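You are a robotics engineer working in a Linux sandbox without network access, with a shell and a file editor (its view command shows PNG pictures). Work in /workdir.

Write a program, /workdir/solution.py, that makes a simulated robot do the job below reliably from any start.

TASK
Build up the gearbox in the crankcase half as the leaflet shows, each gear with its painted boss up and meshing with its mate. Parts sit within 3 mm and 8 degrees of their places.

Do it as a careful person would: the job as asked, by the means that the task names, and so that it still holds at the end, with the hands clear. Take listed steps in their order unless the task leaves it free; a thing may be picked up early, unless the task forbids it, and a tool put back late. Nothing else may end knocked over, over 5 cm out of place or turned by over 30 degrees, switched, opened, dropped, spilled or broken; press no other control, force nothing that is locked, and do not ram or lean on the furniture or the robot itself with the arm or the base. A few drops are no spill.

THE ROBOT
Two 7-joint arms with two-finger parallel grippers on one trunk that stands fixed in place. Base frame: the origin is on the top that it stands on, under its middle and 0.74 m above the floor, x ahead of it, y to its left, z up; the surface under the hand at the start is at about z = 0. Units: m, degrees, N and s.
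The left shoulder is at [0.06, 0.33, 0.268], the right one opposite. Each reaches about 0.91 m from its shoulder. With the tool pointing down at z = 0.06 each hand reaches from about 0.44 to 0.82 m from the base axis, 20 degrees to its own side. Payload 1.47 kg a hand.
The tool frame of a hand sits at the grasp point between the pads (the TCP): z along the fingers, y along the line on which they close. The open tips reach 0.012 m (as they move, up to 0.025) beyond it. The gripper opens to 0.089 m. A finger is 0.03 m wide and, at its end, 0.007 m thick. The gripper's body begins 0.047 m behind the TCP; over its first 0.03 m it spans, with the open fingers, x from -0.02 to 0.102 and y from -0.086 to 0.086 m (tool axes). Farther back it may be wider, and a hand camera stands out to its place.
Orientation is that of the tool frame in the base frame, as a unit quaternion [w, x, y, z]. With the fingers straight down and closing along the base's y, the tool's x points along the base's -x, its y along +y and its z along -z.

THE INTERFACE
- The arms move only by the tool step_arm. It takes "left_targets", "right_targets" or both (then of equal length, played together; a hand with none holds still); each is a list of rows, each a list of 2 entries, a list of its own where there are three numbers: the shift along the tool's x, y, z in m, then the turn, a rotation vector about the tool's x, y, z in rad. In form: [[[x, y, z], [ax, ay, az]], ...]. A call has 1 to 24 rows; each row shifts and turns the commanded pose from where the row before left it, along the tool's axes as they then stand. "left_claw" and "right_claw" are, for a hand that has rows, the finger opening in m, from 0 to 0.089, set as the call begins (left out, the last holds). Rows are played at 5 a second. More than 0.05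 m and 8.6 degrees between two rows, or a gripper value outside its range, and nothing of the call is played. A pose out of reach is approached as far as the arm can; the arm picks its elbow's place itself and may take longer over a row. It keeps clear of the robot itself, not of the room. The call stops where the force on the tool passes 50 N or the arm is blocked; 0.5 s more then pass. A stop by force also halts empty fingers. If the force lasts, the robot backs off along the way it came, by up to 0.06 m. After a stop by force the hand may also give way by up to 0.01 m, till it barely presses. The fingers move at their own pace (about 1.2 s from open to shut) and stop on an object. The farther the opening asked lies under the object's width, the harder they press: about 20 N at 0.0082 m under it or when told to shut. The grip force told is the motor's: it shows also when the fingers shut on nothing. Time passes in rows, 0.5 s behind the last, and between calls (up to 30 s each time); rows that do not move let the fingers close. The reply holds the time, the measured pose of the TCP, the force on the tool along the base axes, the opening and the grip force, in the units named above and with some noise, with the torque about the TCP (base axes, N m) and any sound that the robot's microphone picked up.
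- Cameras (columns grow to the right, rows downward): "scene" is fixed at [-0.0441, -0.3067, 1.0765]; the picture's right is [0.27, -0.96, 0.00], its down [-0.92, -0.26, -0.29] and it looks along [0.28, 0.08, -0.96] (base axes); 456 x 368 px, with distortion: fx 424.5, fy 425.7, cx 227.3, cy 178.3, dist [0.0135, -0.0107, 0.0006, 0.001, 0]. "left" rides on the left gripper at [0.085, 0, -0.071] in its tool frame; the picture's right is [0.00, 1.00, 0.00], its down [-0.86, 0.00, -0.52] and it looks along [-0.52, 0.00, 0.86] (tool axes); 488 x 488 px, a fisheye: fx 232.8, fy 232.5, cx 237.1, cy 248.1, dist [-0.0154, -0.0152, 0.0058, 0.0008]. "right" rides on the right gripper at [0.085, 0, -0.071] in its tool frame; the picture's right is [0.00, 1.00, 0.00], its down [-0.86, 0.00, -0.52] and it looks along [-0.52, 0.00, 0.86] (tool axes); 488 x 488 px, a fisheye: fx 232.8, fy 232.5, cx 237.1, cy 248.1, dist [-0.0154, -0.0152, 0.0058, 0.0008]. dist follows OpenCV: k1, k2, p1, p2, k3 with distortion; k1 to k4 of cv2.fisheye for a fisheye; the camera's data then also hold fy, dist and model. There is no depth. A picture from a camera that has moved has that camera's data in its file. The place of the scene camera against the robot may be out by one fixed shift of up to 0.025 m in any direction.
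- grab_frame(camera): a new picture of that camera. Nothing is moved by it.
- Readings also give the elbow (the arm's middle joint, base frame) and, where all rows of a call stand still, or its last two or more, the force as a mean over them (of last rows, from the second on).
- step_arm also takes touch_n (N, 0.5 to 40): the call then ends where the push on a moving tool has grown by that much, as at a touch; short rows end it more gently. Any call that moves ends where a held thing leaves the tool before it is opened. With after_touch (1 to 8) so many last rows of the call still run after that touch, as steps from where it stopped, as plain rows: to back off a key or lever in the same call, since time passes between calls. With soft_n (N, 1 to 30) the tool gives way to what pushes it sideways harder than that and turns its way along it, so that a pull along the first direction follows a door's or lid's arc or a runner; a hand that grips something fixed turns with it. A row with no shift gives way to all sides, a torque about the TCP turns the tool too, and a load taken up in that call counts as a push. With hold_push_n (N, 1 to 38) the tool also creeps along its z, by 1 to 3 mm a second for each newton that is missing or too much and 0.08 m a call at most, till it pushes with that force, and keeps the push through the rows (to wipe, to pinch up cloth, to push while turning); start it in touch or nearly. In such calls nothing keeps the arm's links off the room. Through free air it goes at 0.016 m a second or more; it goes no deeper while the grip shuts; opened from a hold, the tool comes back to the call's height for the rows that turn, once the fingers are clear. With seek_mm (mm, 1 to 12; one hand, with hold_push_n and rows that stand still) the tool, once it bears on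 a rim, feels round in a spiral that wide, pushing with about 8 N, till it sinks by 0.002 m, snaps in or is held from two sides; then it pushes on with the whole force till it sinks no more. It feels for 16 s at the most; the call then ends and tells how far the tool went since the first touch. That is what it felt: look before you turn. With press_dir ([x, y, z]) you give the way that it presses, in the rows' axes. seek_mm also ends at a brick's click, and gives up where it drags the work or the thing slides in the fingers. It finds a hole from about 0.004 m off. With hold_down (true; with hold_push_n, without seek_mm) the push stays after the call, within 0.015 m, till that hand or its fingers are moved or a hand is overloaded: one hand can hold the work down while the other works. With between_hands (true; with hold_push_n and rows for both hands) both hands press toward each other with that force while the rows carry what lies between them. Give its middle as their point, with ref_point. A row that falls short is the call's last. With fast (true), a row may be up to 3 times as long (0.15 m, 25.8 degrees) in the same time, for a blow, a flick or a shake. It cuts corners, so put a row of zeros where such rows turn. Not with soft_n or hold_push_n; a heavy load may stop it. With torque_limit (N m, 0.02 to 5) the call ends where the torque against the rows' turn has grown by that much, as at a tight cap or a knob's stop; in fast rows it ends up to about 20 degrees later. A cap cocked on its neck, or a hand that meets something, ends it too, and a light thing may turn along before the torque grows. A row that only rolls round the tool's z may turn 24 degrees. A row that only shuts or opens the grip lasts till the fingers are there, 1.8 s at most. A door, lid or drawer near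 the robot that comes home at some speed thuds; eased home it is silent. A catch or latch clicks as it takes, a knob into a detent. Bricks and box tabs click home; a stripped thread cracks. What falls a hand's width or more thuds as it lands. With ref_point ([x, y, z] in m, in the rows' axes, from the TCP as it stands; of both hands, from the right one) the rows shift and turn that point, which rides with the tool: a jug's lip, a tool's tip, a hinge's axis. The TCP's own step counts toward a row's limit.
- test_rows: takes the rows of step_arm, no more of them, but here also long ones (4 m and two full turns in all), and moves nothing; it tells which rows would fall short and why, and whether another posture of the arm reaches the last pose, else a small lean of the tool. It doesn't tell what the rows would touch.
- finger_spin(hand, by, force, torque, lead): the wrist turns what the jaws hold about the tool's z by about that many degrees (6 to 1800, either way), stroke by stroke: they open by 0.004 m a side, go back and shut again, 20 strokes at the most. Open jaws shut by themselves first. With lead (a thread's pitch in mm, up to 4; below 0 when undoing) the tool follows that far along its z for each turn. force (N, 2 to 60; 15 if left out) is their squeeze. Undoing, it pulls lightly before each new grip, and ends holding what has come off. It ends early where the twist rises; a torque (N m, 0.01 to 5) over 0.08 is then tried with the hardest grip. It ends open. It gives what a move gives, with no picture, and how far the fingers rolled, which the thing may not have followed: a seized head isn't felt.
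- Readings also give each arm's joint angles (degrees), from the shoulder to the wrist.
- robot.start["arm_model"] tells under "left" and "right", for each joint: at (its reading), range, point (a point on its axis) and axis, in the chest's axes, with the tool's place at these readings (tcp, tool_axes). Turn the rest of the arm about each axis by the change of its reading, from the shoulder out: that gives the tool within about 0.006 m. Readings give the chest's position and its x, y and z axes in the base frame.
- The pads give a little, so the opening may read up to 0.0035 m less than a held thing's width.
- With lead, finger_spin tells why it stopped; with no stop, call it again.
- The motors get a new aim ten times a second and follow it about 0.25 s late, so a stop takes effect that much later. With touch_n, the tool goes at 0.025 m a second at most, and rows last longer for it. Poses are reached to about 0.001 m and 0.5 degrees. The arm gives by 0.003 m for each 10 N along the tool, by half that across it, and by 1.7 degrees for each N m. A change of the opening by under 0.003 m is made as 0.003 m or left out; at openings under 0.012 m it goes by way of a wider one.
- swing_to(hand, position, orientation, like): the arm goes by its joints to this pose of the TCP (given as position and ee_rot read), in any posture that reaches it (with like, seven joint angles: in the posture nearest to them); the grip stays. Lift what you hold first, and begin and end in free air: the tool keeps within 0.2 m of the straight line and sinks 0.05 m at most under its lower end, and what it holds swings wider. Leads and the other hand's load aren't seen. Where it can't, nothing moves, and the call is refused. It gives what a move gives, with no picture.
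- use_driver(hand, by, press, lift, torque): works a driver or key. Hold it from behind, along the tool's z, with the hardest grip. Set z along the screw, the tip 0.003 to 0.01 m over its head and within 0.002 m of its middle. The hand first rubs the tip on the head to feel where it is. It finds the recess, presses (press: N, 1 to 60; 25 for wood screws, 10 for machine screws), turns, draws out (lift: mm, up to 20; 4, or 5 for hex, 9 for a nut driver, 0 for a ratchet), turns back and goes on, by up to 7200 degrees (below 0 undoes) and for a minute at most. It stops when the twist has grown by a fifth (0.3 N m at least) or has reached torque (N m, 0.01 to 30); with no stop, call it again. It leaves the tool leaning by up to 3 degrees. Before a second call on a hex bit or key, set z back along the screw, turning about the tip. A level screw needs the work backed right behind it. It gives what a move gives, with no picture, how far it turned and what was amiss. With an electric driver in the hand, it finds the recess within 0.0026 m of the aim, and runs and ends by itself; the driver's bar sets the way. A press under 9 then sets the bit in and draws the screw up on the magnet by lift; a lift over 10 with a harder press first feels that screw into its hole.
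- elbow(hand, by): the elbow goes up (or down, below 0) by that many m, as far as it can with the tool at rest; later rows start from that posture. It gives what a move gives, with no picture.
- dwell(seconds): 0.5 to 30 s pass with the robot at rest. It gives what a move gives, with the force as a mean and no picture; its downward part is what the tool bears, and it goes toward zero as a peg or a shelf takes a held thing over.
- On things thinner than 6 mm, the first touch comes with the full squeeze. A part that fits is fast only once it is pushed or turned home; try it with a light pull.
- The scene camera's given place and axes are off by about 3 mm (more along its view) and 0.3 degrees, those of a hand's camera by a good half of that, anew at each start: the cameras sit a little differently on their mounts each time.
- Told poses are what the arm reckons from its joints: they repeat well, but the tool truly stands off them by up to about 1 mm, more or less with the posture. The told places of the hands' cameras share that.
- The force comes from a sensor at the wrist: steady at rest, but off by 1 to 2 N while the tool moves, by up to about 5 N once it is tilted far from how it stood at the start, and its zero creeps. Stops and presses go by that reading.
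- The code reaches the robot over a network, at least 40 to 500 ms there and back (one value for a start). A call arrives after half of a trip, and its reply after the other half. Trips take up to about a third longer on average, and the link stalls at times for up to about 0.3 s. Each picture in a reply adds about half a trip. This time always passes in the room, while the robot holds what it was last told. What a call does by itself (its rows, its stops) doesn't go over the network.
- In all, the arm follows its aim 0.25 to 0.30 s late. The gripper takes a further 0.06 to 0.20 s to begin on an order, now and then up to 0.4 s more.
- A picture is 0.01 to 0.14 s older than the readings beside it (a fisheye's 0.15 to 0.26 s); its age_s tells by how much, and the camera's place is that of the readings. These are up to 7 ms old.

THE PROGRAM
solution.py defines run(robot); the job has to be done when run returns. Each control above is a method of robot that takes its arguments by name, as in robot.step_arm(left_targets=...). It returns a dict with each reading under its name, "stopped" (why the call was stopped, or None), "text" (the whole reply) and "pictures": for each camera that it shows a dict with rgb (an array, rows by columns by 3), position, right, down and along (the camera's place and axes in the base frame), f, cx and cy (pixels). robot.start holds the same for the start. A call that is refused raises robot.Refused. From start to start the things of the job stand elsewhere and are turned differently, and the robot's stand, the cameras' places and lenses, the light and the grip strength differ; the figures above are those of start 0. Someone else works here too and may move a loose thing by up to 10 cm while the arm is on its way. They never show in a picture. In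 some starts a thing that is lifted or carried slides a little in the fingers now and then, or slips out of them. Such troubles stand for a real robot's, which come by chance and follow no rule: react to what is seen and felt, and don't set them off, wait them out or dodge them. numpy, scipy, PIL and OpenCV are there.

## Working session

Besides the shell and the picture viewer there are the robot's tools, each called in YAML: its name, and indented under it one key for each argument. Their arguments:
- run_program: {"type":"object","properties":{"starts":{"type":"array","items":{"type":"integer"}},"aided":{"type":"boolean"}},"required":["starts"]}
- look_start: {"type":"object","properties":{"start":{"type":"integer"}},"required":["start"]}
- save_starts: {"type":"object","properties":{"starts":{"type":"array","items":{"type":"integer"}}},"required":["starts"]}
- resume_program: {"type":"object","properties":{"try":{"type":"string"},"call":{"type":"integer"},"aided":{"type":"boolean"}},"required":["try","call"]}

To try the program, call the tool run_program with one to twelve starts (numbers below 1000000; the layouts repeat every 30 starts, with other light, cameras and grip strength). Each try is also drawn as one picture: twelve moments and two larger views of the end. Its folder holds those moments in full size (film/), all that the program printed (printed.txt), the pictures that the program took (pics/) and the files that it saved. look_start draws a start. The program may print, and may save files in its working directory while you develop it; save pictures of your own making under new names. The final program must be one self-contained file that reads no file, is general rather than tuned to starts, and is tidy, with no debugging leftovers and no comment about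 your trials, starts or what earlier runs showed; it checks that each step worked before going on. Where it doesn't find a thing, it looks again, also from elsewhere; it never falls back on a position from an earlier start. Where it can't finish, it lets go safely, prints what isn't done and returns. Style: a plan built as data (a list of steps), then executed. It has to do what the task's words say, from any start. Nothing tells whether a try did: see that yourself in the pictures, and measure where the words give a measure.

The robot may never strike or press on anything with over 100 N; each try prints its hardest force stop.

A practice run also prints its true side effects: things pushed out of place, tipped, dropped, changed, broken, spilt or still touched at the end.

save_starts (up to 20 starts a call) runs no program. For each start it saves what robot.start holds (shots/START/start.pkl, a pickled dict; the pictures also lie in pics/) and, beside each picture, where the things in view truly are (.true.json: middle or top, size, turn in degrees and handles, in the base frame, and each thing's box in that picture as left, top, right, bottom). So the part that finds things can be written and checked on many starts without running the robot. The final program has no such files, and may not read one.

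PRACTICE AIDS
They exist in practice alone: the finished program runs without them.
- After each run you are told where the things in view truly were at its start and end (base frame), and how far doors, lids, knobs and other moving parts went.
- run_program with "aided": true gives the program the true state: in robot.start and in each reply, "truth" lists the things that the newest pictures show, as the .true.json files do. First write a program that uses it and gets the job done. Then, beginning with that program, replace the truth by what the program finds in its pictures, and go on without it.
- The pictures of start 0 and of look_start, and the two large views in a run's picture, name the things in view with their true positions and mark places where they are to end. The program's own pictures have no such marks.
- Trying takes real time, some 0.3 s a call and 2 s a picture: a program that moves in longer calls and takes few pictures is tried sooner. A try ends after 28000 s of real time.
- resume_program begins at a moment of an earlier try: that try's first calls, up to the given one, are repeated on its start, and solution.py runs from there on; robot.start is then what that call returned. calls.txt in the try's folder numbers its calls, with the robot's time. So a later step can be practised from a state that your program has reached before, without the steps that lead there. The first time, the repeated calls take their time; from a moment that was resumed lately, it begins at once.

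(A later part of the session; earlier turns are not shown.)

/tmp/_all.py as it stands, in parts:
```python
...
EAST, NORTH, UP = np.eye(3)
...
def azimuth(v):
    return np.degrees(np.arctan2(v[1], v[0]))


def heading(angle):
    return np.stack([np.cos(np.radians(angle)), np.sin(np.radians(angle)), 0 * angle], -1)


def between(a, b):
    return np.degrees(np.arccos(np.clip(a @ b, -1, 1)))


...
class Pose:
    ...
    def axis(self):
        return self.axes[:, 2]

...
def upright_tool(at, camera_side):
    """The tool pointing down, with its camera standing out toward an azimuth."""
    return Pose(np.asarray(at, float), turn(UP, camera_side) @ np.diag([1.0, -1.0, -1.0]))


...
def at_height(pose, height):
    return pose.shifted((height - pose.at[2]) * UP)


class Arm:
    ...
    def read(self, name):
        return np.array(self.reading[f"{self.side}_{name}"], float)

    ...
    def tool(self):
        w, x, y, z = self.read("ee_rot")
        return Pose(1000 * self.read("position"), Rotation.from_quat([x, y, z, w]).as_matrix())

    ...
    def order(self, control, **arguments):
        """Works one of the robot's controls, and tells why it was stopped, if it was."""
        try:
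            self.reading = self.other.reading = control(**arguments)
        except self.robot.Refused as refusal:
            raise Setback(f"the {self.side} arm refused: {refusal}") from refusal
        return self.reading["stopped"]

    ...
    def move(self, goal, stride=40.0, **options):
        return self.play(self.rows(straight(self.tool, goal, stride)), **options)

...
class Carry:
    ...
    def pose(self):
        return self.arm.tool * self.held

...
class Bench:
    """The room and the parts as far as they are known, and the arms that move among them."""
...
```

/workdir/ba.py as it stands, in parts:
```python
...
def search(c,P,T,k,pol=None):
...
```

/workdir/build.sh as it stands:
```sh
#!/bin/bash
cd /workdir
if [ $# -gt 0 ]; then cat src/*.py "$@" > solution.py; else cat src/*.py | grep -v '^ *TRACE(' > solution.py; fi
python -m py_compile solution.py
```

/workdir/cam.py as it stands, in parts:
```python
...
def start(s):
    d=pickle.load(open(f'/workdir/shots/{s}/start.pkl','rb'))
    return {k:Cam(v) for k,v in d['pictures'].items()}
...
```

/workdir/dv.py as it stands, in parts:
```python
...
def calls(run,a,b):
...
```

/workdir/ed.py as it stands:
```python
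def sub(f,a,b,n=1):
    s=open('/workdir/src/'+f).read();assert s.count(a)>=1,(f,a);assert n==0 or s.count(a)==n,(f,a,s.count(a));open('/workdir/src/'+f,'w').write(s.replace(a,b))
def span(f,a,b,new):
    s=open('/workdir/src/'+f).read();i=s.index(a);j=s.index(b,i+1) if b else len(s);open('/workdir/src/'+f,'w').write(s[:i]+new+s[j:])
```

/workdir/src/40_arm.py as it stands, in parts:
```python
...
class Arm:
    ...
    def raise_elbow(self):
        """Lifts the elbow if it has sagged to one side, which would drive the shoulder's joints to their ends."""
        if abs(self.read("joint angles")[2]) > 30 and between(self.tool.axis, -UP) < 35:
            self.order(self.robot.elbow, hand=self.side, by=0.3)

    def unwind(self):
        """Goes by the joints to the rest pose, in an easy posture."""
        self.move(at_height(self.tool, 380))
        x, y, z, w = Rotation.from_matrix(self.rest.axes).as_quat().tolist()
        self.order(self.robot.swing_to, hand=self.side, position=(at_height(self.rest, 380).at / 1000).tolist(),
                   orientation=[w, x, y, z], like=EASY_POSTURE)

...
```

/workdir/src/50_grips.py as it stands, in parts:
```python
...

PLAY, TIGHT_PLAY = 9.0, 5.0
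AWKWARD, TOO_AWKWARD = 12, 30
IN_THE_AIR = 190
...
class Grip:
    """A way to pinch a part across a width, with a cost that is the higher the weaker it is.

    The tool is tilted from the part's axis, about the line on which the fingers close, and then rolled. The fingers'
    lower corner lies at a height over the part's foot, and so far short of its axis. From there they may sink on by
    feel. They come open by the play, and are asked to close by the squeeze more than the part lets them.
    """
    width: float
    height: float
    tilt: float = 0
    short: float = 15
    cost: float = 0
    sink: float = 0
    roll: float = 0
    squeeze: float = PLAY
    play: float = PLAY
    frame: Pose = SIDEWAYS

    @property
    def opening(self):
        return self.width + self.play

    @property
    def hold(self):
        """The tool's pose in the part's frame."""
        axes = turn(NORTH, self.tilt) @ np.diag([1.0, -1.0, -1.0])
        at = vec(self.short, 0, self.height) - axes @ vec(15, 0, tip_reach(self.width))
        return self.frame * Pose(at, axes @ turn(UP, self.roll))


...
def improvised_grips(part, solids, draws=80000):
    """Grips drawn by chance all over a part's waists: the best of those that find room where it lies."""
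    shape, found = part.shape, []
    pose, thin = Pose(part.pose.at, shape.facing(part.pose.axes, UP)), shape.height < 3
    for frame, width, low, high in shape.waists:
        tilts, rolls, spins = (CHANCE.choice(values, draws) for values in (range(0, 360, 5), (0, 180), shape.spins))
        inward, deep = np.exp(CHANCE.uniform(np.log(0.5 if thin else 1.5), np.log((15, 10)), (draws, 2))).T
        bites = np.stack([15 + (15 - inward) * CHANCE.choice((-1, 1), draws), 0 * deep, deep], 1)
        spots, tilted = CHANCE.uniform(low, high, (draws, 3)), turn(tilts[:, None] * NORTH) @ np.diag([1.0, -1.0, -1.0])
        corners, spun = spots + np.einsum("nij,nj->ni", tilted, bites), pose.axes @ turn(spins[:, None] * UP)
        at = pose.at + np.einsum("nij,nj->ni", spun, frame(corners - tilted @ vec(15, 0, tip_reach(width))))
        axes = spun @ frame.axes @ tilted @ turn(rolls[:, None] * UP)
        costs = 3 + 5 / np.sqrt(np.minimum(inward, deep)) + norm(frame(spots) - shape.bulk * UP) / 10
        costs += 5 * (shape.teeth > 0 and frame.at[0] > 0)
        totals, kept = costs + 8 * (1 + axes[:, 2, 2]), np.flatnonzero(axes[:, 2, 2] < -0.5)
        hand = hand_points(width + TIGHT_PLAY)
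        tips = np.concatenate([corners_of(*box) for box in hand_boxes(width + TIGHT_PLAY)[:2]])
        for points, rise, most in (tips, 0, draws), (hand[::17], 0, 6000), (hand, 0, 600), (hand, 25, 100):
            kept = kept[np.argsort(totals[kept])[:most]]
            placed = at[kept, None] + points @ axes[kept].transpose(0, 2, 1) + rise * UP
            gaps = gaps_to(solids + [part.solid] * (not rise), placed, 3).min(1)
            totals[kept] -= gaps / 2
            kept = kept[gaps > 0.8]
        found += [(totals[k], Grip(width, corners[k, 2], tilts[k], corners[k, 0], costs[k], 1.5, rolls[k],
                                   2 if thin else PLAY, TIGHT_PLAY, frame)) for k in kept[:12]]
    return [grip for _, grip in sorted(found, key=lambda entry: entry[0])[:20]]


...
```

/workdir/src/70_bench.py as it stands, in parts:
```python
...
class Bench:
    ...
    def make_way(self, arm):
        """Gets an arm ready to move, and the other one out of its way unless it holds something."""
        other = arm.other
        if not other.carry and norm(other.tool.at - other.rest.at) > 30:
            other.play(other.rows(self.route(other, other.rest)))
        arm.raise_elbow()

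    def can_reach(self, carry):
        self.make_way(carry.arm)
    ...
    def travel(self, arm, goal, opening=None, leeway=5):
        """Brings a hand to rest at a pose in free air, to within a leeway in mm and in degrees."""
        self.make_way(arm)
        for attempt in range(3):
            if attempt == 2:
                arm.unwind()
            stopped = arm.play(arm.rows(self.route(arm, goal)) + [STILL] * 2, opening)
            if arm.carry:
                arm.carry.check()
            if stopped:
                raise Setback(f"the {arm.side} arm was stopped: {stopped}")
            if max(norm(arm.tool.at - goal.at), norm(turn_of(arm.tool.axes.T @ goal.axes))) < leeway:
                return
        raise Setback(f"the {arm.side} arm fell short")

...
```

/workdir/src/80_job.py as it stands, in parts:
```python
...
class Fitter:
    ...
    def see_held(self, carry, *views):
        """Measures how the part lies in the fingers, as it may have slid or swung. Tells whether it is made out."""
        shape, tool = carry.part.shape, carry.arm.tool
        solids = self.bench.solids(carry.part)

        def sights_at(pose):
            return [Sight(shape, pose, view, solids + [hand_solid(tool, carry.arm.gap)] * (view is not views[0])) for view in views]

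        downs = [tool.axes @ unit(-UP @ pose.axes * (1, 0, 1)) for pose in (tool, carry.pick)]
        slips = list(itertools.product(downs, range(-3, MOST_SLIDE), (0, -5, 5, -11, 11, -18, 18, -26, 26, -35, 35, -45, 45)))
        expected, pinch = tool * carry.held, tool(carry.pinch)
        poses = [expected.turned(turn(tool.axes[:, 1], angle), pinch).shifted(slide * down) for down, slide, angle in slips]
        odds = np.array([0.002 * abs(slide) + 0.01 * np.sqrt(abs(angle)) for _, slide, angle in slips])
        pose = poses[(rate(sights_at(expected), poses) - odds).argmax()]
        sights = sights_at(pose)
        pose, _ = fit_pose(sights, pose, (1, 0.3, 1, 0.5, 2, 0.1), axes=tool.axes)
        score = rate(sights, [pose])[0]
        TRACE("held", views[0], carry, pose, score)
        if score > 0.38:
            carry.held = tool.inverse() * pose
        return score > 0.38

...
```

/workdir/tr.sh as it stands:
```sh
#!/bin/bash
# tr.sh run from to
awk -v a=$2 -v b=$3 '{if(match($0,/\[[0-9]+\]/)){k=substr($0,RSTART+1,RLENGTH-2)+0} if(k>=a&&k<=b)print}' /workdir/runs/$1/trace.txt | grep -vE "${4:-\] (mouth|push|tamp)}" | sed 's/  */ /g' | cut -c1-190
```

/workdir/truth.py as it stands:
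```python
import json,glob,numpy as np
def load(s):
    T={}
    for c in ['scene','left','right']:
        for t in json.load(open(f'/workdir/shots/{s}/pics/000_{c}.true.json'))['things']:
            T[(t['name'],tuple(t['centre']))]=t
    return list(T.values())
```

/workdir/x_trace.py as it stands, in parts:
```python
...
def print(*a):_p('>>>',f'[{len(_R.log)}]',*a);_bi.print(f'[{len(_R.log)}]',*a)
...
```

```bash
cd /workdir && head -30 x_phys4.py | cut -c1-200; python - <<'EOF'
import pickle,numpy as np
np.set_printoptions(precision=3,suppress=True,linewidth=200)
s=pickle.load(open('shots/7/start.pkl','rb'))
for k,v in s['arm_model']['left'].items():print(k,np.array(v).round(3).tolist())
EOF
grep -h "test:" runs/025*/trace.txt | cut -c1-260 | head -20; grep -c "elbow" runs/025*/calls.txt; grep -c swing runs/025*/calls.txt
```

```text
np.set_printoptions(precision=1,suppress=True,linewidth=200)
def run(robot):
    b=Bench(robot);L,R=b.arms;b.case=Pose(vec(369,47,0));b.room=fixed_solids(b.case)
    def st(a,tag):
        r=a.reading;print(f" {tag}: tcp{a.tool.at} Fz{a.read('contact_force')[2]} gap {a.gap:.1f} gf {a.read('finger_force')} {(r['stopped'] or '')[30:60]}",'REACH' if 'out of reach' in r['text'] else
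    def truth(a,name,near,say=True):
        t=robot.grab_frame(camera=a.side)['truth'];t=min([x for x in t if name in x['name']],key=lambda t:norm(1000*vec(*t['centre'])-near))
        if say:print('   truth',t['centre'],t['tilt'],t['yaw'])
        truth.t=t;return 1000*vec(*t['centre'])
    b.travel(L,upright_tool(vec(298,300,120),90),opening=36);w=truth(L,'washer',vec(298,300,21))
    L.settle(upright_tool(vec(w[0],w[1],20-6+25),90));L.play([STILL]*3,17.8);L.move(L.tool.shifted(130*UP))
    b.travel(L,upright_tool(vec(222,25,170),-90));L.move(upright_tool(vec(222,25,70),-90));L.move(upright_tool(vec(222,25,30),-90),2,touch_n=2);L.play([STILL]*3,36);L.move(L.tool.shifted(130*UP))
    w=vec(222,25,13);b.travel(R,upright_tool(vec(222,25,150),90));A=R
    for k,(push,under,lean) in enumerate([(2,9,15),(2,9,30),(2,9,45),(2,2,30),(8,9,30),(2,0.4,0),(2,0.9,0),(2,0.9,30)]):
        w=truth(A,'washer',w,False);ax=upright_tool(w,90).axes@turn(NORTH,lean);corner=ax@vec(-15 if (ax@EAST)[2]>0 else 15,0,24.8) if lean else ax@vec(0,0,24.8)
        g=Pose(vec(w[0],w[1],12)-corner,ax)
        A.move(g.shifted(40*UP),opening=33);A.move(g.shifted(5*UP),10);A.move(g.shifted(-3*UP),1.5,touch_n=push);st(A,f'== {push} {under} {lean} {g.at}')
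        A.play([STILL]*4,26.8-under);st(A,'closed');A.move(A.tool.shifted(35*UP),5);A.play([STILL]*10);st(A,'lifted');truth(A,'washer',w)
        A.move(g.shifted(-3*UP),2,touch_n=2);A.play([STILL]*3,36);A.move(A.tool.shifted(60*UP))
    # drag to the edge
    w=truth(A,'washer',w);g=upright_tool(vec(w[0],w[1],14+tip_reach(0)),90)
    A.move(g.shifted(30*UP),opening=0);A.move(g.shifted(5*UP),10);A.move(g.shifted(-3*UP),1.5,touch_n=2);st(A,'on top');t0=A.tool
    A.press(3,A.rows(straight(A.tool,A.tool.shifted(vec(191-w[0],0,0)),5)));st(A,'dragged');A.move(A.tool.shifted(60*UP),10);w=truth(A,'washer',w)
    g=upright_tool(vec(188.5-16,w[1],8+tip_reach(27)),0);A.move(g.shifted(100*UP),opening=36);A.move(g.shifted(20*UP),10);A.move(g,2,touch_n=3);st(A,f'beside {g.at}')
    A.play([STILL]*4,18);st(A,'closed');A.move(A.tool.shifted(35*UP),5);A.play([STILL]*10);st(A,'lifted');truth(A,'washer',w);A.move(g,2,touch_n=2);A.play([STILL]*3,36);A.move(A.tool.shifted(130*UP))
    # strainer
    b.travel(A,upright_tool(vec(243,-180,150),0),opening=53);s=truth(A,'strainer',vec(243,-180,29));A.move(upright_tool(vec(s[0],s[1],90),0));A.move(upright_tool(vec(s[0],s[1],12+25+tip_reach(44)),0),
    A.play([STILL]*3,35);st(A,'strainer');A.move(A.tool.shifted(100*UP));g=Pose(vec(235,-100,85),upright_tool(s,0).axes@turn(NORTH,-40));A.move(g.shifted(50*UP));A.move(g.shifted(-50*UP),3,touch_n=2);
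    for side,width in (0,44),(90,34):
at [29.79, -23.03, -19.16, 129.54, -7.72, 72.5, -165.66]
range [[-175.0, 175.0], [-116.0, 118.0], [-175.0, 175.0], [-3.0, 181.0], [-175.0, 175.0], [-95.0, 178.0], [-175.0, 175.0]]
point [[0.06, 0.33, 0.0], [0.06, 0.33, 0.0], [-0.04, 0.387, 0.27], [0.009, 0.379, 0.289], [0.35, 0.302, 0.259], [0.35, 0.302, 0.259], [0.424, 0.284, 0.162]]
axis [[0.0, 0.0, -1.0], [0.497, 0.868, 0.0], [0.34, -0.194, -0.92], [0.207, 0.97, -0.128], [-0.924, 0.237, 0.301], [0.249, 0.969, -0.0], [0.0, 0.0, 1.0]]
    test: right hand would fall short: row 8, 9 (row 8: the arm would meet the other arm; short by 0.128 m and 0.0 degrees; another posture of the arm reaches the last pose)
    test: left hand would fall short: row 19 (row 19: the arm would meet the other arm; short by 0.019 m and 4.0 degrees; another posture of the arm reaches the last pose)
    test: left hand would fall short: row 20 (row 20: joint 1, 7 at its end (1 is at the shoulder); short by 0.023 m and 1.0 degrees; another posture of the arm reaches the last pose)
runs/025_start0/calls.txt:15
runs/025_start1/calls.txt:20
runs/025_start10/calls.txt:3
runs/025_start11/calls.txt:2
runs/025_start2/calls.txt:14
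runs/025_start29/calls.txt:2
runs/025_start3/calls.txt:15
runs/025_start4/calls.txt:15
runs/025_start6/calls.txt:7
runs/025_start7/calls.txt:23
runs/025_start8/calls.txt:19
runs/025_start9/calls.txt:43
runs/025_start0/calls.txt:11
runs/025_start1/calls.txt:0
runs/025_start10/calls.txt:0
runs/025_start11/calls.txt:0
runs/025_start2/calls.txt:0
runs/025_start29/calls.txt:0
runs/025_start3/calls.txt:0
runs/025_start4/calls.txt:2
runs/025_start6/calls.txt:0
runs/025_start7/calls.txt:0
runs/025_start8/calls.txt:0
runs/025_start9/calls.txt:0Traceback (most recent call last):
  File "<stdin>", line 4, in <module>
numpy._core._exceptions._UFuncOutputCastingError: Cannot cast ufunc 'multiply' output from dtype('float64') to dtype('bool') with casting rule 'same_kind'
```

```bash
cd /workdir && cat > x_exp.py <<'EOF'

np.set_printoptions(precision=1,suppress=True,linewidth=200)
def TRACE(*a):pass
def run(robot):
    print('arm_model' in robot.start)
    robot.start.setdefault('arm_model',{s:{'point':[[.06,y,0]]} for s,y in(('left',.33),('right',-.33))})
    b=Bench(robot);L,R=b.arms
    def st(tag):print(tag,L.tool.at,f'lean {between(L.tool.axis,-UP):.0f}',L.read('joint angles').round(),'SHORT' if 'out of reach' in L.reading['text'] else '',L.reading['time_s'])
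    def sw(tag,pose,**k):
        x,y,z,w=Rotation.from_matrix(pose.axes).as_quat().tolist()
        try:L.order(robot.swing_to,hand='left',position=(pose.at/1000).tolist(),orientation=[w,x,y,z],**k);st(tag);return True
        except Setback as e:print(tag,e);return False
    st('start');L.move(at_height(L.tool,260));st('up')
    for by in (.3,.3):
        L.order(robot.elbow,hand='left',by=by);st('elbow');print(L.read('elbow'))
    E=[40,-25,0,135,0,55,0];t=L.tool
    out=azimuth(t.at-L.shoulder)
    for tag,p in [('rest',at_height(L.rest,380)),('mid',upright_tool(L.shoulder+330*heading(np.array(-20.))+80*UP,-20)),('here',upright_tool(t.at*(1,1,0)+350*UP,out)),('same',t)]:
        if sw(tag,p,like=E):break
    else:
        for tag,p in [('rest',at_height(L.rest,380)),('here',upright_tool(t.at*(1,1,0)+350*UP,out))]:
            if sw(tag+' any',p):break
    sw('rest again',at_height(L.rest,380),like=E)
EOF
./build.sh x_exp.py
```

```text
(no output)
```

resume_program:
  try: "025_start7"
  call: 489

```text
start 7: the program ran to its end; ended at 1101 s after 5 calls; force stops 0; side effects: gb dowel is still touched; picture: runs/026_start7/film.png
truly, at the start (base frame, m): shaft bearing middle [0.203, 0.383, 0.018], turned 157.0 degrees; shaft bearing middle [0.186, 0.141, 0.018], turned -110.0 degrees; main shaft middle [0.365, 0.317, 0.064], turned 81.0 degrees; lay shaft middle [0.411, 0.285, 0.065], turned -90.0 degrees; white marked lay gear middle [0.416, -0.176, 0.02], turned 11.0 degrees; red marked main gear middle [0.367, 0.222, 0.02], turned 26.0 degrees; red marked lay gear middle [0.3, -0.312, 0.02], turned -10.0 degrees; yellow marked main gear middle [0.302, 0.291, 0.02], turned -114.0 degrees; yellow marked lay gear middle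 [0.308, -0.18, 0.02], turned -90.0 degrees; blue marked main gear middle [0.333, 0.385, 0.02], turned -90.0 degrees; blue marked lay gear middle [0.287, -0.243, 0.02], turned -92.0 degrees; thrust washer middle [0.248, 0.24, 0.021], turned -90.0 degrees; thrust washer middle [0.248, 0.3, 0.021], turned -90.0 degrees; shift drum middle [0.264, 0.369, 0.058], turned 119.0 degrees; kick start spindle middle [0.311, 0.22, 0.026], turned -89.0 degrees; oil strainer middle [0.193, -0.18, 0.029], turned -90.0 degrees
truly, at the end (base frame, m): shaft bearing middle [0.319, 0.005, 0.056], turned 100.0 degrees; shaft bearing middle [0.319, 0.047, 0.056], turned -62.0 degrees; main shaft middle [0.319, 0.046, 0.09], turned 36.0 degrees; lay shaft middle [0.319, 0.005, 0.09], turned -133.0 degrees; white marked lay gear middle [0.319, 0.005, 0.071], turned 3.0 degrees; red marked main gear middle [0.319, 0.047, 0.087], turned -32.0 degrees; red marked lay gear middle [0.319, 0.005, 0.087], turned 63.0 degrees; yellow marked main gear middle [0.319, 0.047, 0.103], turned 174.0 degrees; yellow marked lay gear middle [0.319, 0.005, 0.103], turned -14.0 degrees; blue marked main gear middle [0.319, 0.047, 0.119], turned 172.0 degrees; blue marked lay gear middle [0.319, 0.005, 0.119], turned -112.0 degrees; thrust washer middle [0.32, 0.005, 0.128], turned -110.0 degrees; thrust washer middle [0.319, 0.046, 0.128], turned -99.0 degrees; shift drum middle [0.379, 0.029, 0.084], turned 92.0 degrees; kick start spindle middle [0.307, -0.054, 0.082], turned -50.0 degrees; oil strainer middle [0.193, -0.18, 0.029], turned -90.0 degrees
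True
start [229.9 -48.8 152.5] lean 90 [-69. -50. 160. 158.  50. -95.  30.] SHORT 1090.2
up [229.6 -48.7 259.2] lean 90 [-44. -24. 136. 167.  47. -81.  15.]  1091.4
elbow [229.6 -49.2 259.2] lean 90 [-54. -21. 146. 166.  46. -84.  12.] SHORT 1092.5
[-0.   0.2  0.5]
elbow [229.6 -49.1 259.1] lean 90 [-54. -21. 145. 166.  46. -84.  12.] SHORT 1093.4
[-0.   0.2  0.5]
rest [289.6 529.6 380.3] lean 0 [  2. -39. -28. 120. -17.  95.  19.]  1099.6
rest again [289.7 529.4 380.2] lean 0 [  1. -38. -27. 121. -16.  94.  18.]  1101.2
```

```bash
cd /workdir && cat > _a.py <<'EOF'
from ed import *
sub('70_bench.py','''            if attempt == 2:
                arm.unwind()
''','''            if attempt:
                arm.raise_elbow(0) if attempt == 1 else arm.unwind()
''')
sub('70_bench.py','''        for attempt in range(3):
            if attempt:
                arm.raise_elbow(0) if attempt == 1 else arm.unwind()
''','''        for remedy in None, arm.raise_elbow, arm.unwind:
            if remedy:
                remedy()
''')
sub('70_bench.py','''        arm.raise_elbow()

''','''        if abs(arm.read("joint angles")[2]) > 30 and between(arm.tool.axis, -UP) < 35:
            arm.raise_elbow()

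''')
sub('40_arm.py','''        """Lifts the elbow if it has sagged to one side, which would drive the shoulder's joints to their ends."""
        if abs(self.read("joint angles")[2]) > 30 and between(self.tool.axis, -UP) < 35:
            self.order(self.robot.elbow, hand=self.side, by=0.3)
''','''        """Lifts the elbow: sagged to one side, it drives the shoulder's joints to their ends."""
        self.order(self.robot.elbow, hand=self.side, by=0.3)
''')
EOF
python _a.py; ./tr.sh 025_start9 215 620 '\] (mouth|push|tamp|down|closed|twist|on)' | cut -c1-170; ./tr.sh 025_start1 488 515 XX;  ./tr.sh 025_start2 400 470 XX
```

```text
 [219] seat rise 2 sc 0.66 at0 0.66 share 0.81 true d[-0. 0.7 0.1] t0
== [222] carry t506 red main gear seat left cost 0.0 grip w24,9.8,0,15.0,0 at [ 15. 187. 20.] lean 0 tilt 0 twist -4>-4
 [226] inspect [-0.4 1.1 -0. ] tilt 0.0 score 0.82 0.82 was 0.70 true d[0.7 0.1 0.1] t0
 ! 231 stopped in row 4 (left hand): the held thing left the tool; the commanded pose is now the measured one
>>> [232] red main gear: it slipped out of the fingers
 [267] changes red main gear 0.47 [ 15. 186. 20.] t0 true d[ 0.6 -1. 0.1] t0
== [268] carry t620 red main gear seat right cost 0.0 grip w24,9.8,0,15.0,0 at [ 15. 186. 20.] lean 0 tilt 0 twist -3>13
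 [274] inspect [-0.8 0.6 -0. ] tilt 0.0 score 0.84 0.83 was 0.47 true d[-0.2 -0.3 0.1] t0
 [280] held [-0.1 0. 0.2] tilt 0.5 sc 0.71 true d[ 0.1 -0.4 -0.1] t1
 [288] seat rise -2 sc 0.75 at0 0.75 share 0.80 true d[-0.8 -0.3 0.1] t0
== [289] carry t682 red lay gear seat right cost 0.0 grip w24,9.3,0,15.0,0 at [ 78. -322. 20.] lean 0 tilt 0 twist -1>38
 [293] inspect [ 0.6 0.4 -0. ] tilt 0.0 score 0.95 0.90 was 0.80 true d[ 0.1 -0.3 0.1] t0
 [299] held [-0.1 0.3 -0.2] tilt 0.3 sc 0.83 true d[ 0.1 0.3 -0.3] t0
 [308] seat rise 0 sc 0.62 at0 0.62 share 0.60 true d[-1. -0.3 0.1] t0
== [310] carry t727 yellow main gear seat left cost 0.0 grip w24,9.3,0,15.0,0 at [ 15. 262. 20.] lean 0 tilt 0 twist 4>-4
 [316] inspect [0.2 0.6 0. ] tilt 0.0 score 0.92 0.91 was 0.76 true d[ 0.9 -0.3 0.1] t0
 ! 321 stopped in row 4 (left hand): the held thing left the tool; the commanded pose is now the measured one
>>> [322] yellow main gear: it slipped out of the fingers
 [357] changes yellow main gear 0.64 [ 16. 262. 20.] t0 true d[ 0.4 -1.1 0.1] t0
== [358] carry t830 yellow main gear seat right cost 0.3 grip w24,9.3,0,15.0,0 at [ 16. 262. 20.] lean 0 tilt 0 twist -0>13
 [364] inspect [-0.5 0.5 0. ] tilt 0.0 score 0.97 0.94 was 0.64 true d[-0.1 -0.6 0.1] t0
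 [370] held [-0. 0.3 0.6] tilt 0.4 sc 0.67 true d[-0.3 -0.3 -0.7] t1
 [378] seat rise -1 sc 0.79 at0 0.79 share 0.85 true d[ 0.2 -0.3 0.1] t0
== [379] carry t881 yellow lay gear seat right cost 0.1 grip w24,9.3,0,15.0,0 at [ -14. -256. 20.] lean 0 tilt 0 twist 1>48
 [383] inspect [ 0.5 -0.7 0. ] tilt 0.0 score 0.90 0.89 was 0.82 true d[ 0.4 -1. 0.1] t0
 [389] held [ 0.1 0.2 -0.8] tilt 0.5 sc 0.71 true d[0.2 0.1 0.8] t1
 [397] seat rise -1 sc 0.79 at0 0.79 share 0.82 true d[-1. -0.3 0.1] t0
== [400] carry t929 kick start spindle ASIDE [-129. 329. 12.] t0 left cost 4.7 grip w14,54.0,60,4.0,0 at [ 14. 337. 33.] lean 18 tilt 75 twist -1>-0
 [404] inspect [-1.2 -1. -1.4] tilt 77.3 score 0.59 0.64 was 0.52 true d[ 0.3 -0.6 -0.4] t74
 [410] held [ 0. 0.5 -0.3] tilt 1.1 sc 0.58 true d[-0.5 0.3 0.2] t3
== [416] carry t960 blue main gear seat left cost 0.0 grip w24,9.3,0,15.0,0 at [-10. 339. 20.] lean 0 tilt 0 twist -31>-4
 [420] inspect [-1.6 -0.3 -0. ] tilt 0.0 score 1.00 0.99 was 0.60 true d[ 0.2 -0.5 0.1] t0
 ! 425 stopped in row 7 (left hand): the held thing left the tool; the commanded pose is now the measured one
 snd 425 heard: thud
>>> [426] blue main gear: it slipped out of the fingers
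 [463] changes blue main gear 0.71 [ -9. 339. 20.] t0 true d[0.9 0.2 0.1] t0
== [466] carry t1084 blue main gear seat left cost 0.4 grip w24,9.3,0,15.0,0 at [ -9. 339. 20.] lean 0 tilt 0 twist -30>-4
 [470] inspect [-0.8 -0.2 -0. ] tilt 0.0 score 1.00 1.00 was 0.71 true d[0.1 0. 0.1] t0
 ! 474 stopped in row 5 (left hand): the held thing left the tool; the commanded pose is now the measured one
>>> [475] blue main gear: it slipped out of the fingers
 [510] changes blue main gear 0.68 [-10. 338. 20.] t0 true d[1.1 0.1 0.1] t0
== [513] carry t1196 blue main gear seat left cost 0.8 grip w24,9.3,0,15.0,0 at [-10. 338. 20.] lean 0 tilt 0 twist -31>-4
 [517] inspect [-0.8 0. -0. ] tilt 0.0 score 0.99 0.98 was 0.68 true d[0.2 0.1 0.1] t0
 [523] held [ 0.1 0.1 -0.4] tilt 0.5 sc 0.59 true d[ 1. -0.1 0.7] t0
 [531] seat rise -1 sc 0.74 at0 0.74 share 0.87 true d[ 0.2 -0.3 0.1] t0
== [534] carry t1238 blue lay gear seat right cost 0.3 grip w24,9.3,0,15.0,0 at [ -33. -374. 20.] lean 0 tilt 0 twist -5>48
 [538] inspect [ 0.7 -0.5 0. ] tilt 0.0 score 0.89 0.85 was 0.71 true d[ 0.3 -0.7 0.1] t0
 ! 543 stopped in row 10 (right hand): the held thing left the tool; the commanded pose is now the measured one
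 snd 543 heard: thud
>>> [544] blue lay gear: it slipped out of the fingers
 [581] changes blue lay gear 0.71 [ 18. -295. 20.] t0 true d[-0.1 -0.8 0.1] t0
== [582] carry t1345 blue lay gear seat right cost 0.7 grip w24,9.3,0,15.0,0 at [ 18. -295. 20.] lean 0 tilt 0 twist 2>48
 [586] inspect [ 0.3 0.1 -0. ] tilt 0.0 score 0.87 0.88 was 0.71 true d[ 0.3 -0.7 0.1] t0
 [592] held [-0.1 0.2 -0.1] tilt 0.6 sc 0.72 true d[0.5 0.6 0.8] t0
 [600] seat rise -1 sc 0.79 at0 0.79 share 0.87 true d[-0. -0.3 0.1] t0
== [603] carry t1397 thrust washer seat left cost 2.3 grip w27,-5.5,0,15.0,0 at [-70. 193. 21.] lean 0 tilt 0 twist -38>-34
 [607] inspect [-0.4 0.1 0. ] tilt 0.0 score 0.81 0.83 was 0.75 true d[ 0.4 -0.7 0. ] t0
 [613] held [ 0.2 0.3 -0.7] tilt 0.3 sc 0.74 true d[ 0.8 -0.5 0.5] t0
 [488] push left 0.7 F [-0.7 -2.3 7.5] xy [0.4 0.1]
 [492] seat rise -2 sc 0.56 at0 0.56 share 0.72 
== [493] carry t1224 dowel seat right cost 6.4 grip w10,9.8,15,4.0,0 at [-201. -210. 10.] lean 15 tilt 0 twist -26>-55
 [497] inspect [-0.5 -0.6 -0. ] tilt 0.0 score 0.76 0.80 was 0.59 
>>> [500] near dowel: the fingers met something
== [501] carry t1240 dowel seat right cost 7.6 grip w10,9.5,30,1.0,0 at [-201. -210. 10.] lean 30 tilt 0 twist -16>111
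 [505] inspect [ 0.1 -0.1 -0. ] tilt 0.0 score 0.69 0.74 was 0.76 
 [508] closed gap 9.9 force 27.8 off [-0.1 -0. -0.5]
 [512] held [0. 0. 0.] tilt 0.3 sc 0.52 
 [512] mouth [ 0.43 -0.11 -0. ] [0. 0. 0.]
 [515] down left -0.2 F [ 0.8 -0.6 1.3] xy [0.9 0.2]
 [402] inspect [-0.1 0.2 0. ] tilt 0.0 score 0.75 0.76 was 0.64 
 [405] closed gap 9.9 force 26.9 off [-0.1 0.2 -0.1]
 ! 407 stopped in row 10 (right hand): the held thing left the tool; the commanded pose is now the measured one
 snd 407 heard: thud
>>> [408] near dowel: it slipped out of the fingers
 [446] changes dowel 0.62 [ -31. -245. 22.] t180 
== [448] carry t1026 dowel seat left cost 3.4 grip w10,12.0,0,15.0,0 at [ -31. -245. 22.] lean 0 tilt 0 twist 1>24
 [453] inspect [ 0.1 0.3 -0. ] tilt 0.0 score 0.79 0.84 was 0.62 
 [456] closed gap 9.9 force 27.4 off [-0.2 0.3 0.3]
 [459] held [-0.1 -0.5 0.1] tilt 0.2 sc 0.85 
 [459] mouth [ 0.3 0.06 -0. ] [0. 0. 0.]
 [462] down left 6.4 F [0.3 0.7 0. ] xy [0.4 0. ]
 [464] push left -0.2 F [-1.8 3.6 7.1] xy [ 0.5 -0. ]
 [468] seat rise 0 sc 0.49 at0 0.49 share 0.72 
 [470] seat rise 0 sc 0.50 at0 0.50 share 0.72 
```

```bash
cd /workdir && export OMP_NUM_THREADS=1; grep -h closed runs/025_start9/trace.txt | cut -c1-80 | tr -s ' ' | paste - - - | cut -c1-200; cat > _a.py <<'EOF'
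from dv import *
calls('025_start9',228,232);calls('025_start9',318,322);calls('025_start9',422,426);calls('025_start9',472,475);calls('025_start9',519,522);calls('025_start9',540,544)
EOF
python _a.py | sed 's/  */ /g' | cut -c1-230; grep -h -B1 "left the tool" runs/02[1-5]*/trace.txt | grep -c "left the tool"
```

```text
 [63] closed gap 34.7 force 23.1 off [0.2 0.2 0.5]	 [138] closed gap 34.7 force 24.9 off [ 0. -0.1 -0.2]	 [163] closed gap 14.7 force 23.0 off [ 0.5 0.3 -0. ]
 [186] closed gap 14.7 force 26.4 off [0.4 0.6 0.1]	 [208] closed gap 23.7 force 22.2 off [0.4 0.3 1.1]	 [229] closed gap 23.9 force 22.8 off [-0. -0. 0.]
 [277] closed gap 23.9 force 22.4 off [-0. -0.1 0.2]	 [296] closed gap 23.7 force 22.9 off [0.2 0.1 1.3]	 [319] closed gap 23.9 force 23.4 off [-0. -0.7 0.9]
 [367] closed gap 23.9 force 22.1 off [-0.5 0. 1.1]	 [386] closed gap 23.9 force 22.5 off [0.3 0.4 0.7]	 [407] closed gap 14.0 force 24.8 off [ 0.4 -0.2 -0.2]
 [423] closed gap 23.9 force 23.0 off [ 0.2 -0.1 0.7]	 [473] closed gap 23.7 force 22.2 off [-0.1 -0.1 0.9]	 [520] closed gap 23.7 force 22.0 off [ 0.7 -0.2 0.9]
 [541] closed gap 23.9 force 22.0 off [1.1 0.2 1.2]	 [589] closed gap 23.9 force 22.0 off [ 0.2 -0.1 1. ]	 [610] closed gap 26.9 force 22.6 off [ 0.1 -0.3 0.4]
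 [629] closed gap 26.9 force 22.4 off [-0.1 -0.9 -0.4]	 [648] closed gap 34.0 force 23.7 off [0.3 0.1 0. ]	 [667] closed gap 14.0 force 23.8 off [ 0.8 -0.6 -0. ]
 [688] closed gap 9.9 force 28.3 off [-0.5 -0.3 -0. ]	 [707] closed gap 9.9 force 28.1 off [ 0.6 0.2 -0.4]	 [727] closed gap 43.9 force 23.8 off [-1. 0. 0.8]
228 l 4 t519 [383.9 135. 47.2] lean 0 side -35 F [ 0. -0.2 0.5] M [0.02 0.01 0.02] gap 33.1 J [ 15 4 16 148 -1 28 -3] {'touch_n': 4} 
229 l 3 t521 [383.7 135.1 47. ] lean 0 side -35 F [ 0.1 -0.1 0.4] M [0.03 0.03 0.03] gap 23.9 J [ 15 4 16 148 -1 28 -3] {'left_claw': 0.015399999999999999} 
230 l 5 t523 [383.1 135.2 72.5] lean 0 side -35 F [ 0.2 0. -0.6] M [-0.01 0.03 0.01] gap 23.9 J [ 15 -1 16 148 1 33 -5] {'touch_n': 10} 
231 l 12 t524 [383. 135.5 184.1] lean 0 side -35 F [-0.4 -0.2 -0.1] M [ 0.03 -0.05 0.01] gap 15.2 J [ 15 -16 15 140 5 55 -8] stopped in row 4 (left hand): the held thing left the tool; 
232 l 3 t526 [383.2 135.5 184.2] lean 0 side -35 F [-0.2 -0.2 0. ] M [ 0.03 -0.03 0.01] gap 33.1 J [ 15 -15 15 140 5 55 -8] {'left_claw': 0.0334} 
318 l 4 t744 [384.1 210. 45.6] lean 0 side -16 F [-0.1 -0.3 0.2] M [ 0.05 -0.01 0.02] gap 32.9 J [ 28 -2 -8 155 0 27 4] {'touch_n': 4} 
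319 l 3 t746 [384.1 210.3 45.6] lean 0 side -16 F [ 0.1 -0.7 0.6] M [0.06 0.05 0.03] gap 23.9 J [ 28 -2 -8 155 0 27 4] {'left_claw': 0.015399999999999999} 
320 l 5 t748 [384.1 210.6 71.4] lean 0 side -16 F [-0.1 -0.1 -0.9] M [ 0.01 -0.01 0.02] gap 23.9 J [ 28 -6 -8 154 -2 32 5] {'touch_n': 10} 
321 l 14 t749 [383.6 210.7 181.9] lean 0 side -16 F [-0.3 0.1 -0.4] M [-0.01 -0.03 0.02] gap 14.7 J [ 27 -21 -6 146 -3 55 6] stopped in row 4 (left hand): the held thing left the tool; 
322 l 3 t751 [383.8 210.6 182.1] lean 0 side -16 F [0.2 0.2 0.1] M [-0.03 0.03 0.02] gap 32.9 J [ 27 -21 -6 146 -3 55 6] {'left_claw': 0.0334} 
422 l 4 t974 [357.6 285.4 45.6] lean 0 side -40 F [ 0.2 -0.2 0.1] M [0.04 0.03 0.04] gap 33.1 J [ 15 -9 -7 163 -2 26 -30] {'touch_n': 4} 
423 l 3 t976 [357.4 285.4 45.8] lean 0 side -40 F [-0.3 -0.5 0.7] M [0.01 0.06 0.03] gap 23.9 J [ 15 -10 -8 163 -2 26 -30] {'left_claw': 0.015399999999999999} 
424 l 5 t978 [357.6 285.4 70.8] lean 0 side -40 F [ 0.2 -0.3 -0.9] M [0.06 0.04 0.03] gap 23.9 J [ 15 -15 -7 162 -3 32 -29] {'touch_n': 10} 
425 l 17 t980 [380.3 225.2 210.1] lean 0 side -43 F [0.3 0. 0.3] M [0. 0.05 0.02] gap 15.2 J [ 19 -25 0 144 0 61 -25] stopped in row 7 (left hand): the held thing left the tool; heard: thud
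426 l 3 t982 [380.5 224.9 210. ] lean 0 side -43 F [-0.2 0.2 0.2] M [-0.03 -0.03 0.03] gap 33.1 J [ 19 -25 0 144 0 61 -25] {'left_claw': 0.0334} 
472 l 5 t1097 [359. 285.2 45.1] lean 0 side -39 F [0.2 0. 1.5] M [0.02 0.01 0.04] gap 33.1 J [ -7 -10 18 163 6 26 -35] {'touch_n': 4} stopped in row 5 (left hand): the force on the tool changed 
473 l 3 t1099 [359.1 285.1 45.6] lean 0 side -39 F [ 0.3 -0.9 2.1] M [0.03 0.02 0.04] gap 23.7 J [ -7 -10 18 163 6 26 -35] {'left_claw': 0.015399999999999999} 
474 l 5 t1101 [358.9 284.7 70.1] lean 0 side -39 F [-0.2 -0.2 0.1] M [ 0.03 -0.02 0.03] gap 15.2 J [ -6 -15 17 162 8 32 -36] {'touch_n': 10} stopped in row 5 (left hand): the held thing left the tool; 
475 l 3 t1103 [358.9 284.7 70. ] lean 0 side -39 F [ 0.1 -0.3 0.2] M [0.04 0.03 0.02] gap 33.1 J [ -6 -15 17 162 8 32 -36] {'left_claw': 0.0334} 
519 l 4 t1209 [358.6 284.8 45.4] lean 0 side -39 F [ 0. -0.3 0.3] M [0.06 0.01 0.03] gap 33.6 J [ 14 -9 -6 163 -2 26 -29] {'touch_n': 4} 
520 l 3 t1210 [358.9 284.8 45.6] lean 0 side -39 F [ 0.4 -0.3 0.2] M [0.07 0.02 0.03] gap 23.7 J [ 14 -9 -6 163 -2 26 -29] {'left_claw': 0.015399999999999999} 
521 l 5 t1212 [358.7 285. 71.2] lean 0 side -39 F [ 0.2 -0.2 -1.5] M [0.03 0.04 0.03] gap 23.7 J [ 14 -15 -6 162 -3 32 -28] {'touch_n': 10} 
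522 l 17 t1216 [353.5 -29.6 193.8] lean 0 side -55 F [ 0.1 0.1 -0.9] M [0. 0.03 0.03] gap 23.7 J [ 32 1 19 122 0 58 -4] 
540 r 4 t1251 [ 337.2 -427.9 44.7] lean 0 side -24 F [-0.1 0.6 -0.7] M [-0.06 -0.04 -0.01] gap 33.1 J [-13 -10 -7 164 -3 26 7] {'touch_n': 4} 
541 r 3 t1253 [ 338.2 -428.3 45.3] lean 0 side -24 F [0.3 0.6 0.9] M [-0.13 -0.09 0. ] gap 23.9 J [-13 -10 -7 164 -3 26 7] {'right_claw': 0.015399999999999999} 
542 r 5 t1255 [ 337.4 -427.3 69.8] lean 0 side -24 F [-0.6 0.5 -1.2] M [-0.05 -0.1 -0.01] gap 23.9 J [-14 -16 -6 164 -4 33 7] {'touch_n': 10} 
543 r 21 t1257 [ 383.8 -321.7 210.1] lean 0 side 19 F [-0.1 0.6 0.1] M [-0.07 -0.05 -0.01] gap 12.4 J [ 3 -28 -1 146 -1 62 -16] stopped in row 10 (right hand): the held thing left the tool heard: thud
544 r 3 t1259 [ 383.9 -321.8 210.1] lean 0 side 19 F [-0.2 0.6 0.1] M [-0.07 -0.07 -0.01] gap 33.1 J [ 3 -28 -1 146 -1 62 -16] {'right_claw': 0.0334} 
18
```

```bash
cd /workdir && grep -n "STILL\]\*[0-9]*,[ 0-9.a-z-]*)" x_phys.py x_phys2.py x_phys3.py | grep -o "STILL\]\*[0-9]*,[^)]*)" | sort | uniq -c; grep -h "gf" runs/01[4-9]*/printed.txt runs/020*/printed.txt | grep -o "gap [0-9.]* gf [0-9.]*" | sort | uniq -c | sort -k5 -n | tail -8; grep -h -A1 "left the tool" runs/02[1-5]*/trace.txt | grep -v "^--" | cut -c1-60 | tr -s ' ' | paste - - | cut -c1-130; for f in runs/02[125]*/trace.txt; do echo -n "$f $(grep -c closed $f) lifts $(grep -c 'left the tool' $f) slips; "; done
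```

```text
      1 STILL]*3,17.8)
      2 STILL]*3,36)
      3 gap 10.1 gf 27.7
      1 gap 10.1 gf 27.8
      2 gap 34.7 gf 27.8
      1 gap 10.1 gf 27.9
      1 gap 24.2 gf 27.9
      1 gap 10.1 gf 28.0
      1 gap 24.2 gf 28.0
      1 gap 10.1 gf 28.2
 ! 281 stopped in row 17 (right hand): the held thing lef	>>> [282] blue lay gear: it slipped out of the fingers
 ! 236 stopped in row 13 (left hand): the held thing left	>>> [237] yellow main gear: it slipped out of the fingers
 ! 294 stopped in row 6 (right hand): the held thing left	>>> [295] blue lay gear: it slipped out of the fingers
 ! 313 stopped in row 6 (right hand): the held thing left	>>> [314] blue lay gear: it slipped out of the fingers
 ! 62 stopped in row 1 (right hand): the held thing left 	 [64] seat rise 1 sc 0.65 at0 0.65 share 0.54 true d[-0.1 -
 ! 392 stopped in row 4 (left hand): the held thing left 	>>> [393] red lay gear: it slipped out of the fingers
 ! 443 stopped in row 5 (left hand): the held thing left 	>>> [444] red lay gear: it slipped out of the fingers
 ! 65 stopped in row 1 (right hand): the held thing left 	 [67] seat rise 0 sc 0.65 at0 0.65 share 0.57 true d[ 0.2 -
 ! 90 stopped in row 1 (right hand): the held thing left 	 [92] seat rise -1 sc 0.73 at0 0.73 share 0.57 true d[ 0.1 
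 ! 54 stopped in row 5 (left hand): the held thing left t	>>> [55] main shaft's bearing: it slipped out of the fingers
 ! 152 stopped in row 10 (left hand): the held thing left	>>> [153] main shaft: it slipped out of the fingers
 ! 407 stopped in row 10 (right hand): the held thing lef	 snd 407 heard: thud
 ! 276 stopped in row 12 (right hand): the held thing lef	 snd 276 heard: thud
 ! 231 stopped in row 4 (left hand): the held thing left 	>>> [232] red main gear: it slipped out of the fingers
 ! 321 stopped in row 4 (left hand): the held thing left 	>>> [322] yellow main gear: it slipped out of the fingers
 ! 425 stopped in row 7 (left hand): the held thing left 	 snd 425 heard: thud
 ! 474 stopped in row 5 (left hand): the held thing left 	>>> [475] blue main gear: it slipped out of the fingers
 ! 543 stopped in row 10 (right hand): the held thing lef	 snd 543 heard: thud
runs/021_start17/trace.txt 18 lifts 0 slips; runs/021_start2/trace.txt 11 lifts 1 slips; runs/022_start21/trace.txt 18 lifts 0 slips; runs/022_start22/trace.txt 19 lifts 0 slips; runs/022_start29/trace.txt 18 lifts 0 slips; runs/022_start4/trace.txt 9 lifts 1 slips; runs/022_start7/trace.txt 0 lifts 0 slips; runs/022_start9/trace.txt 19 lifts 2 slips; runs/025_start0/trace.txt 4 lifts 2 slips; runs/025_start1/trace.txt 20 lifts 2 slips; runs/025_start2/trace.txt 20 lifts 1 slips; runs/025_start3/trace.txt 19 lifts 1 slips; runs/025_start4/trace.txt 19 lifts 0 slips; runs/025_start7/trace.txt 17 lifts 0 slips; runs/025_start8/trace.txt 19 lifts 0 slips; runs/025_start9/trace.txt 24 lifts 5 slips; 
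```

```bash
cd /workdir && python - <<'EOF'
import re,glob,collections
n=collections.Counter();out=[]
for f in sorted(glob.glob('runs/02[1-5]*/trace.txt')):
    name=None
    for l in open(f):
        m=re.search(r'carry t\d+ (.*?) (seat|ASIDE)',l)
        if m:name=m.group(1);n[name.split()[-1]]+=1
        m=re.search(r'held \[(.*?)\] tilt ([\d.]+) sc ([\d.]+)(.*)',l)
        if m:
            d=list(map(float,m.group(1).split()))
            if max(map(abs,d))>1.8 or float(m.group(2))>3:out.append(f"{f[5:-10]} {name} {d} t{m.group(2)} {m.group(3)} {m.group(4)[6:]}")
print(n);print('\n'.join(out))
EOF
```

```text
Counter({'gear': 138, 'dowel': 56, 'bearing': 53, 'shaft': 40, 'washer': 30, 'drum': 19, 'spindle': 17, 'strainer': 14})
021_start17 main shaft [-0.5, -0.1, -2.0] t1.3 0.55 d[-0.6  0.4  1.5] t0
021_start2 bearing [-0.7, -0.1, 0.5] t4.1 0.65 d[ 0.2  1.2 -1. ] t0
022_start21 red main gear [0.1, 0.2, 0.8] t7.0 0.61 d[ 0.1 -0.2 -0.4] t1
022_start21 kick start spindle [-0.4, 0.2, 1.9] t0.5 0.62 d[ 0.  -0.4  0.3] t0
022_start22 main shaft [-0.1, 0.2, 3.6] t0.2 0.46 d[-1.  -0.6 -3.7] t0
022_start29 main shaft [0.1, 0.0, -2.8] t0.3 0.53 d[-0.1  0.1  3.4] t0
022_start29 blue main gear [-0.0, 0.2, -0.9] t4.2 0.69 d[-0.4 -0.3  1.3] t0
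022_start4 main shaft [-0.1, -0.2, -3.1] t0.7 0.50 d[-0.2 -0.3  3.5] t0
022_start4 main shaft [0.1, 0.2, 3.7] t0.8 0.41 d[ 0.6 -0.6 -0.9] t1
022_start4 red main gear [-1.2, 0.1, 2.1] t9.8 0.58 d[-0.9  1.  -1.3] t1
022_start9 main shaft [0.0, -0.0, -2.7] t0.5 0.57 d[ 1.  -0.1  2.2] t0
022_start9 yellow main gear [-0.9, 0.1, 1.5] t3.5 0.71 d[-0.3  0.5 -1. ] t1
023_start17 main shaft [0.1, 0.1, -3.2] t0.7 0.55 d[-0.1 -0.3  2.2] t0
024_start17 main shaft [-0.1, 0.0, -3.0] t1.4 0.55 d[-0.6 -0.   1.4] t1
024_start5 red main gear [-1.1, 0.1, 2.1] t11.0 0.62 d[-0.3  1.3 -1.5] t0
024_start5 red main gear [0.5, -0.1, -3.0] t0.2 0.60 d[0.3 1.7 0.5] t11
024_start5 yellow main gear [-0.7, 0.1, 2.1] t4.2 0.76 d[-0.3  0.9 -1.5] t1
024_start5 yellow lay gear [-0.1, -0.2, 1.1] t4.1 0.74 d[ 0.4  1.2 -0.9] t5
024_start5 blue lay gear [1.5, -0.1, -0.9] t10.5 0.56 d[ 1.  -0.6  1.3] t90
024_start5 blue lay gear [-1.1, 0.1, -0.2] t11.7 0.87 d[0.4 0.2 0.8] t170
024_start5 blue lay gear [-0.3, 0.0, -1.6] t6.3 0.72 d[0.2 0.5 1.2] t1
024_start5 kick start spindle [4.4, -0.1, 2.5] t11.0 0.50 d[-0.8  0.2  1.3] t11
024_start5 oil strainer [-0.2, 0.1, 1.3] t3.7 0.89 d[-0.5 -0.7 -0.3] t93
025_start0 main shaft [-0.1, 0.2, 3.7] t1.5 0.60 d[-1.4 -0.4 -0.6] t1
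025_start1 yellow lay gear [0.0, 0.1, 4.0] t0.2 0.81 d[-0.   0.5  0.2] t0
025_start1 blue lay gear [0.1, 0.2, 4.9] t0.1 0.69 d[-0.3  0.2 -0. ] t1
025_start1 thrust washer [-0.9, 0.1, 2.0] t5.1 0.67 d[ 0.1 -1.  -2.2] t0
025_start2 bearing [-0.5, -0.1, 0.5] t3.8 0.65 d[-0.   0.2 -0.7] t0
025_start2 blue lay gear [-0.0, 0.1, 3.0] t0.5 0.76 d[ 0.1 -0.4  0.6] t1
025_start3 white lay gear [0.2, 0.4, 1.9] t0.2 0.90 d[ 0.3 -0.3  1.2] t1
025_start3 yellow lay gear [-0.1, 0.3, -0.2] t3.1 0.78 d[-0.3 -0.5  0.2] t0
025_start4 main shaft [-0.3, -0.1, -3.2] t0.6 0.49 d[0.1 0.7 2.9] t0
025_start4 red main gear [-0.3, 0.1, 3.8] t7.3 0.62 d[-0.   0.2 -0.9] t0
025_start4 blue main gear [-0.4, 0.1, 2.1] t4.0 0.77 d[-0.7  0.7  1. ] t0
025_start7 main shaft [0.1, -0.0, -2.2] t0.7 0.54 d[-0.6  0.1  2. ] t0
025_start8 red main gear [-1.3, -0.0, 1.2] t3.4 0.60 d[-1.   0.9 -1.1] t0
025_start9 main shaft [-0.0, 0.0, 2.0] t0.2 0.54 d[ 0.5 -0.9 -3.4] t0
```

```bash
cd /workdir && cat > _a.py <<'EOF'
from ed import *
sub('50_grips.py','PLAY, TIGHT_PLAY = 9.0, 5.0','PLAY, TIGHT_PLAY, FIRM = 9.0, 5.0, 13.0')
sub('50_grips.py','squeeze: float = PLAY','squeeze: float = FIRM')
sub('50_grips.py','2 if thin else PLAY,','2 if thin else FIRM,')
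sub('80_job.py','''        odds = np.array([0.002 * abs(slide) + 0.01 * np.sqrt(abs(angle)) for _, slide, angle in slips])
''','''        steady = shape.height <= 20 and abs(carry.source.axis[2]) > 0.999 and carry.source.at[2] < IN_THE_AIR
        odds = np.array([0.002 * abs(slide) + (0.025 if steady else 0.01) * np.sqrt(abs(angle)) for _, slide, angle in slips])
''')
sub('80_job.py','(1, 0.3, 1, 0.5, 2, 0.1)','(1, 0.3, 1, 0.5, 0.7 if steady else 2, 0.1)')
EOF
python _a.py; ./build.sh x_trace.py
```

```text
(no output)
```

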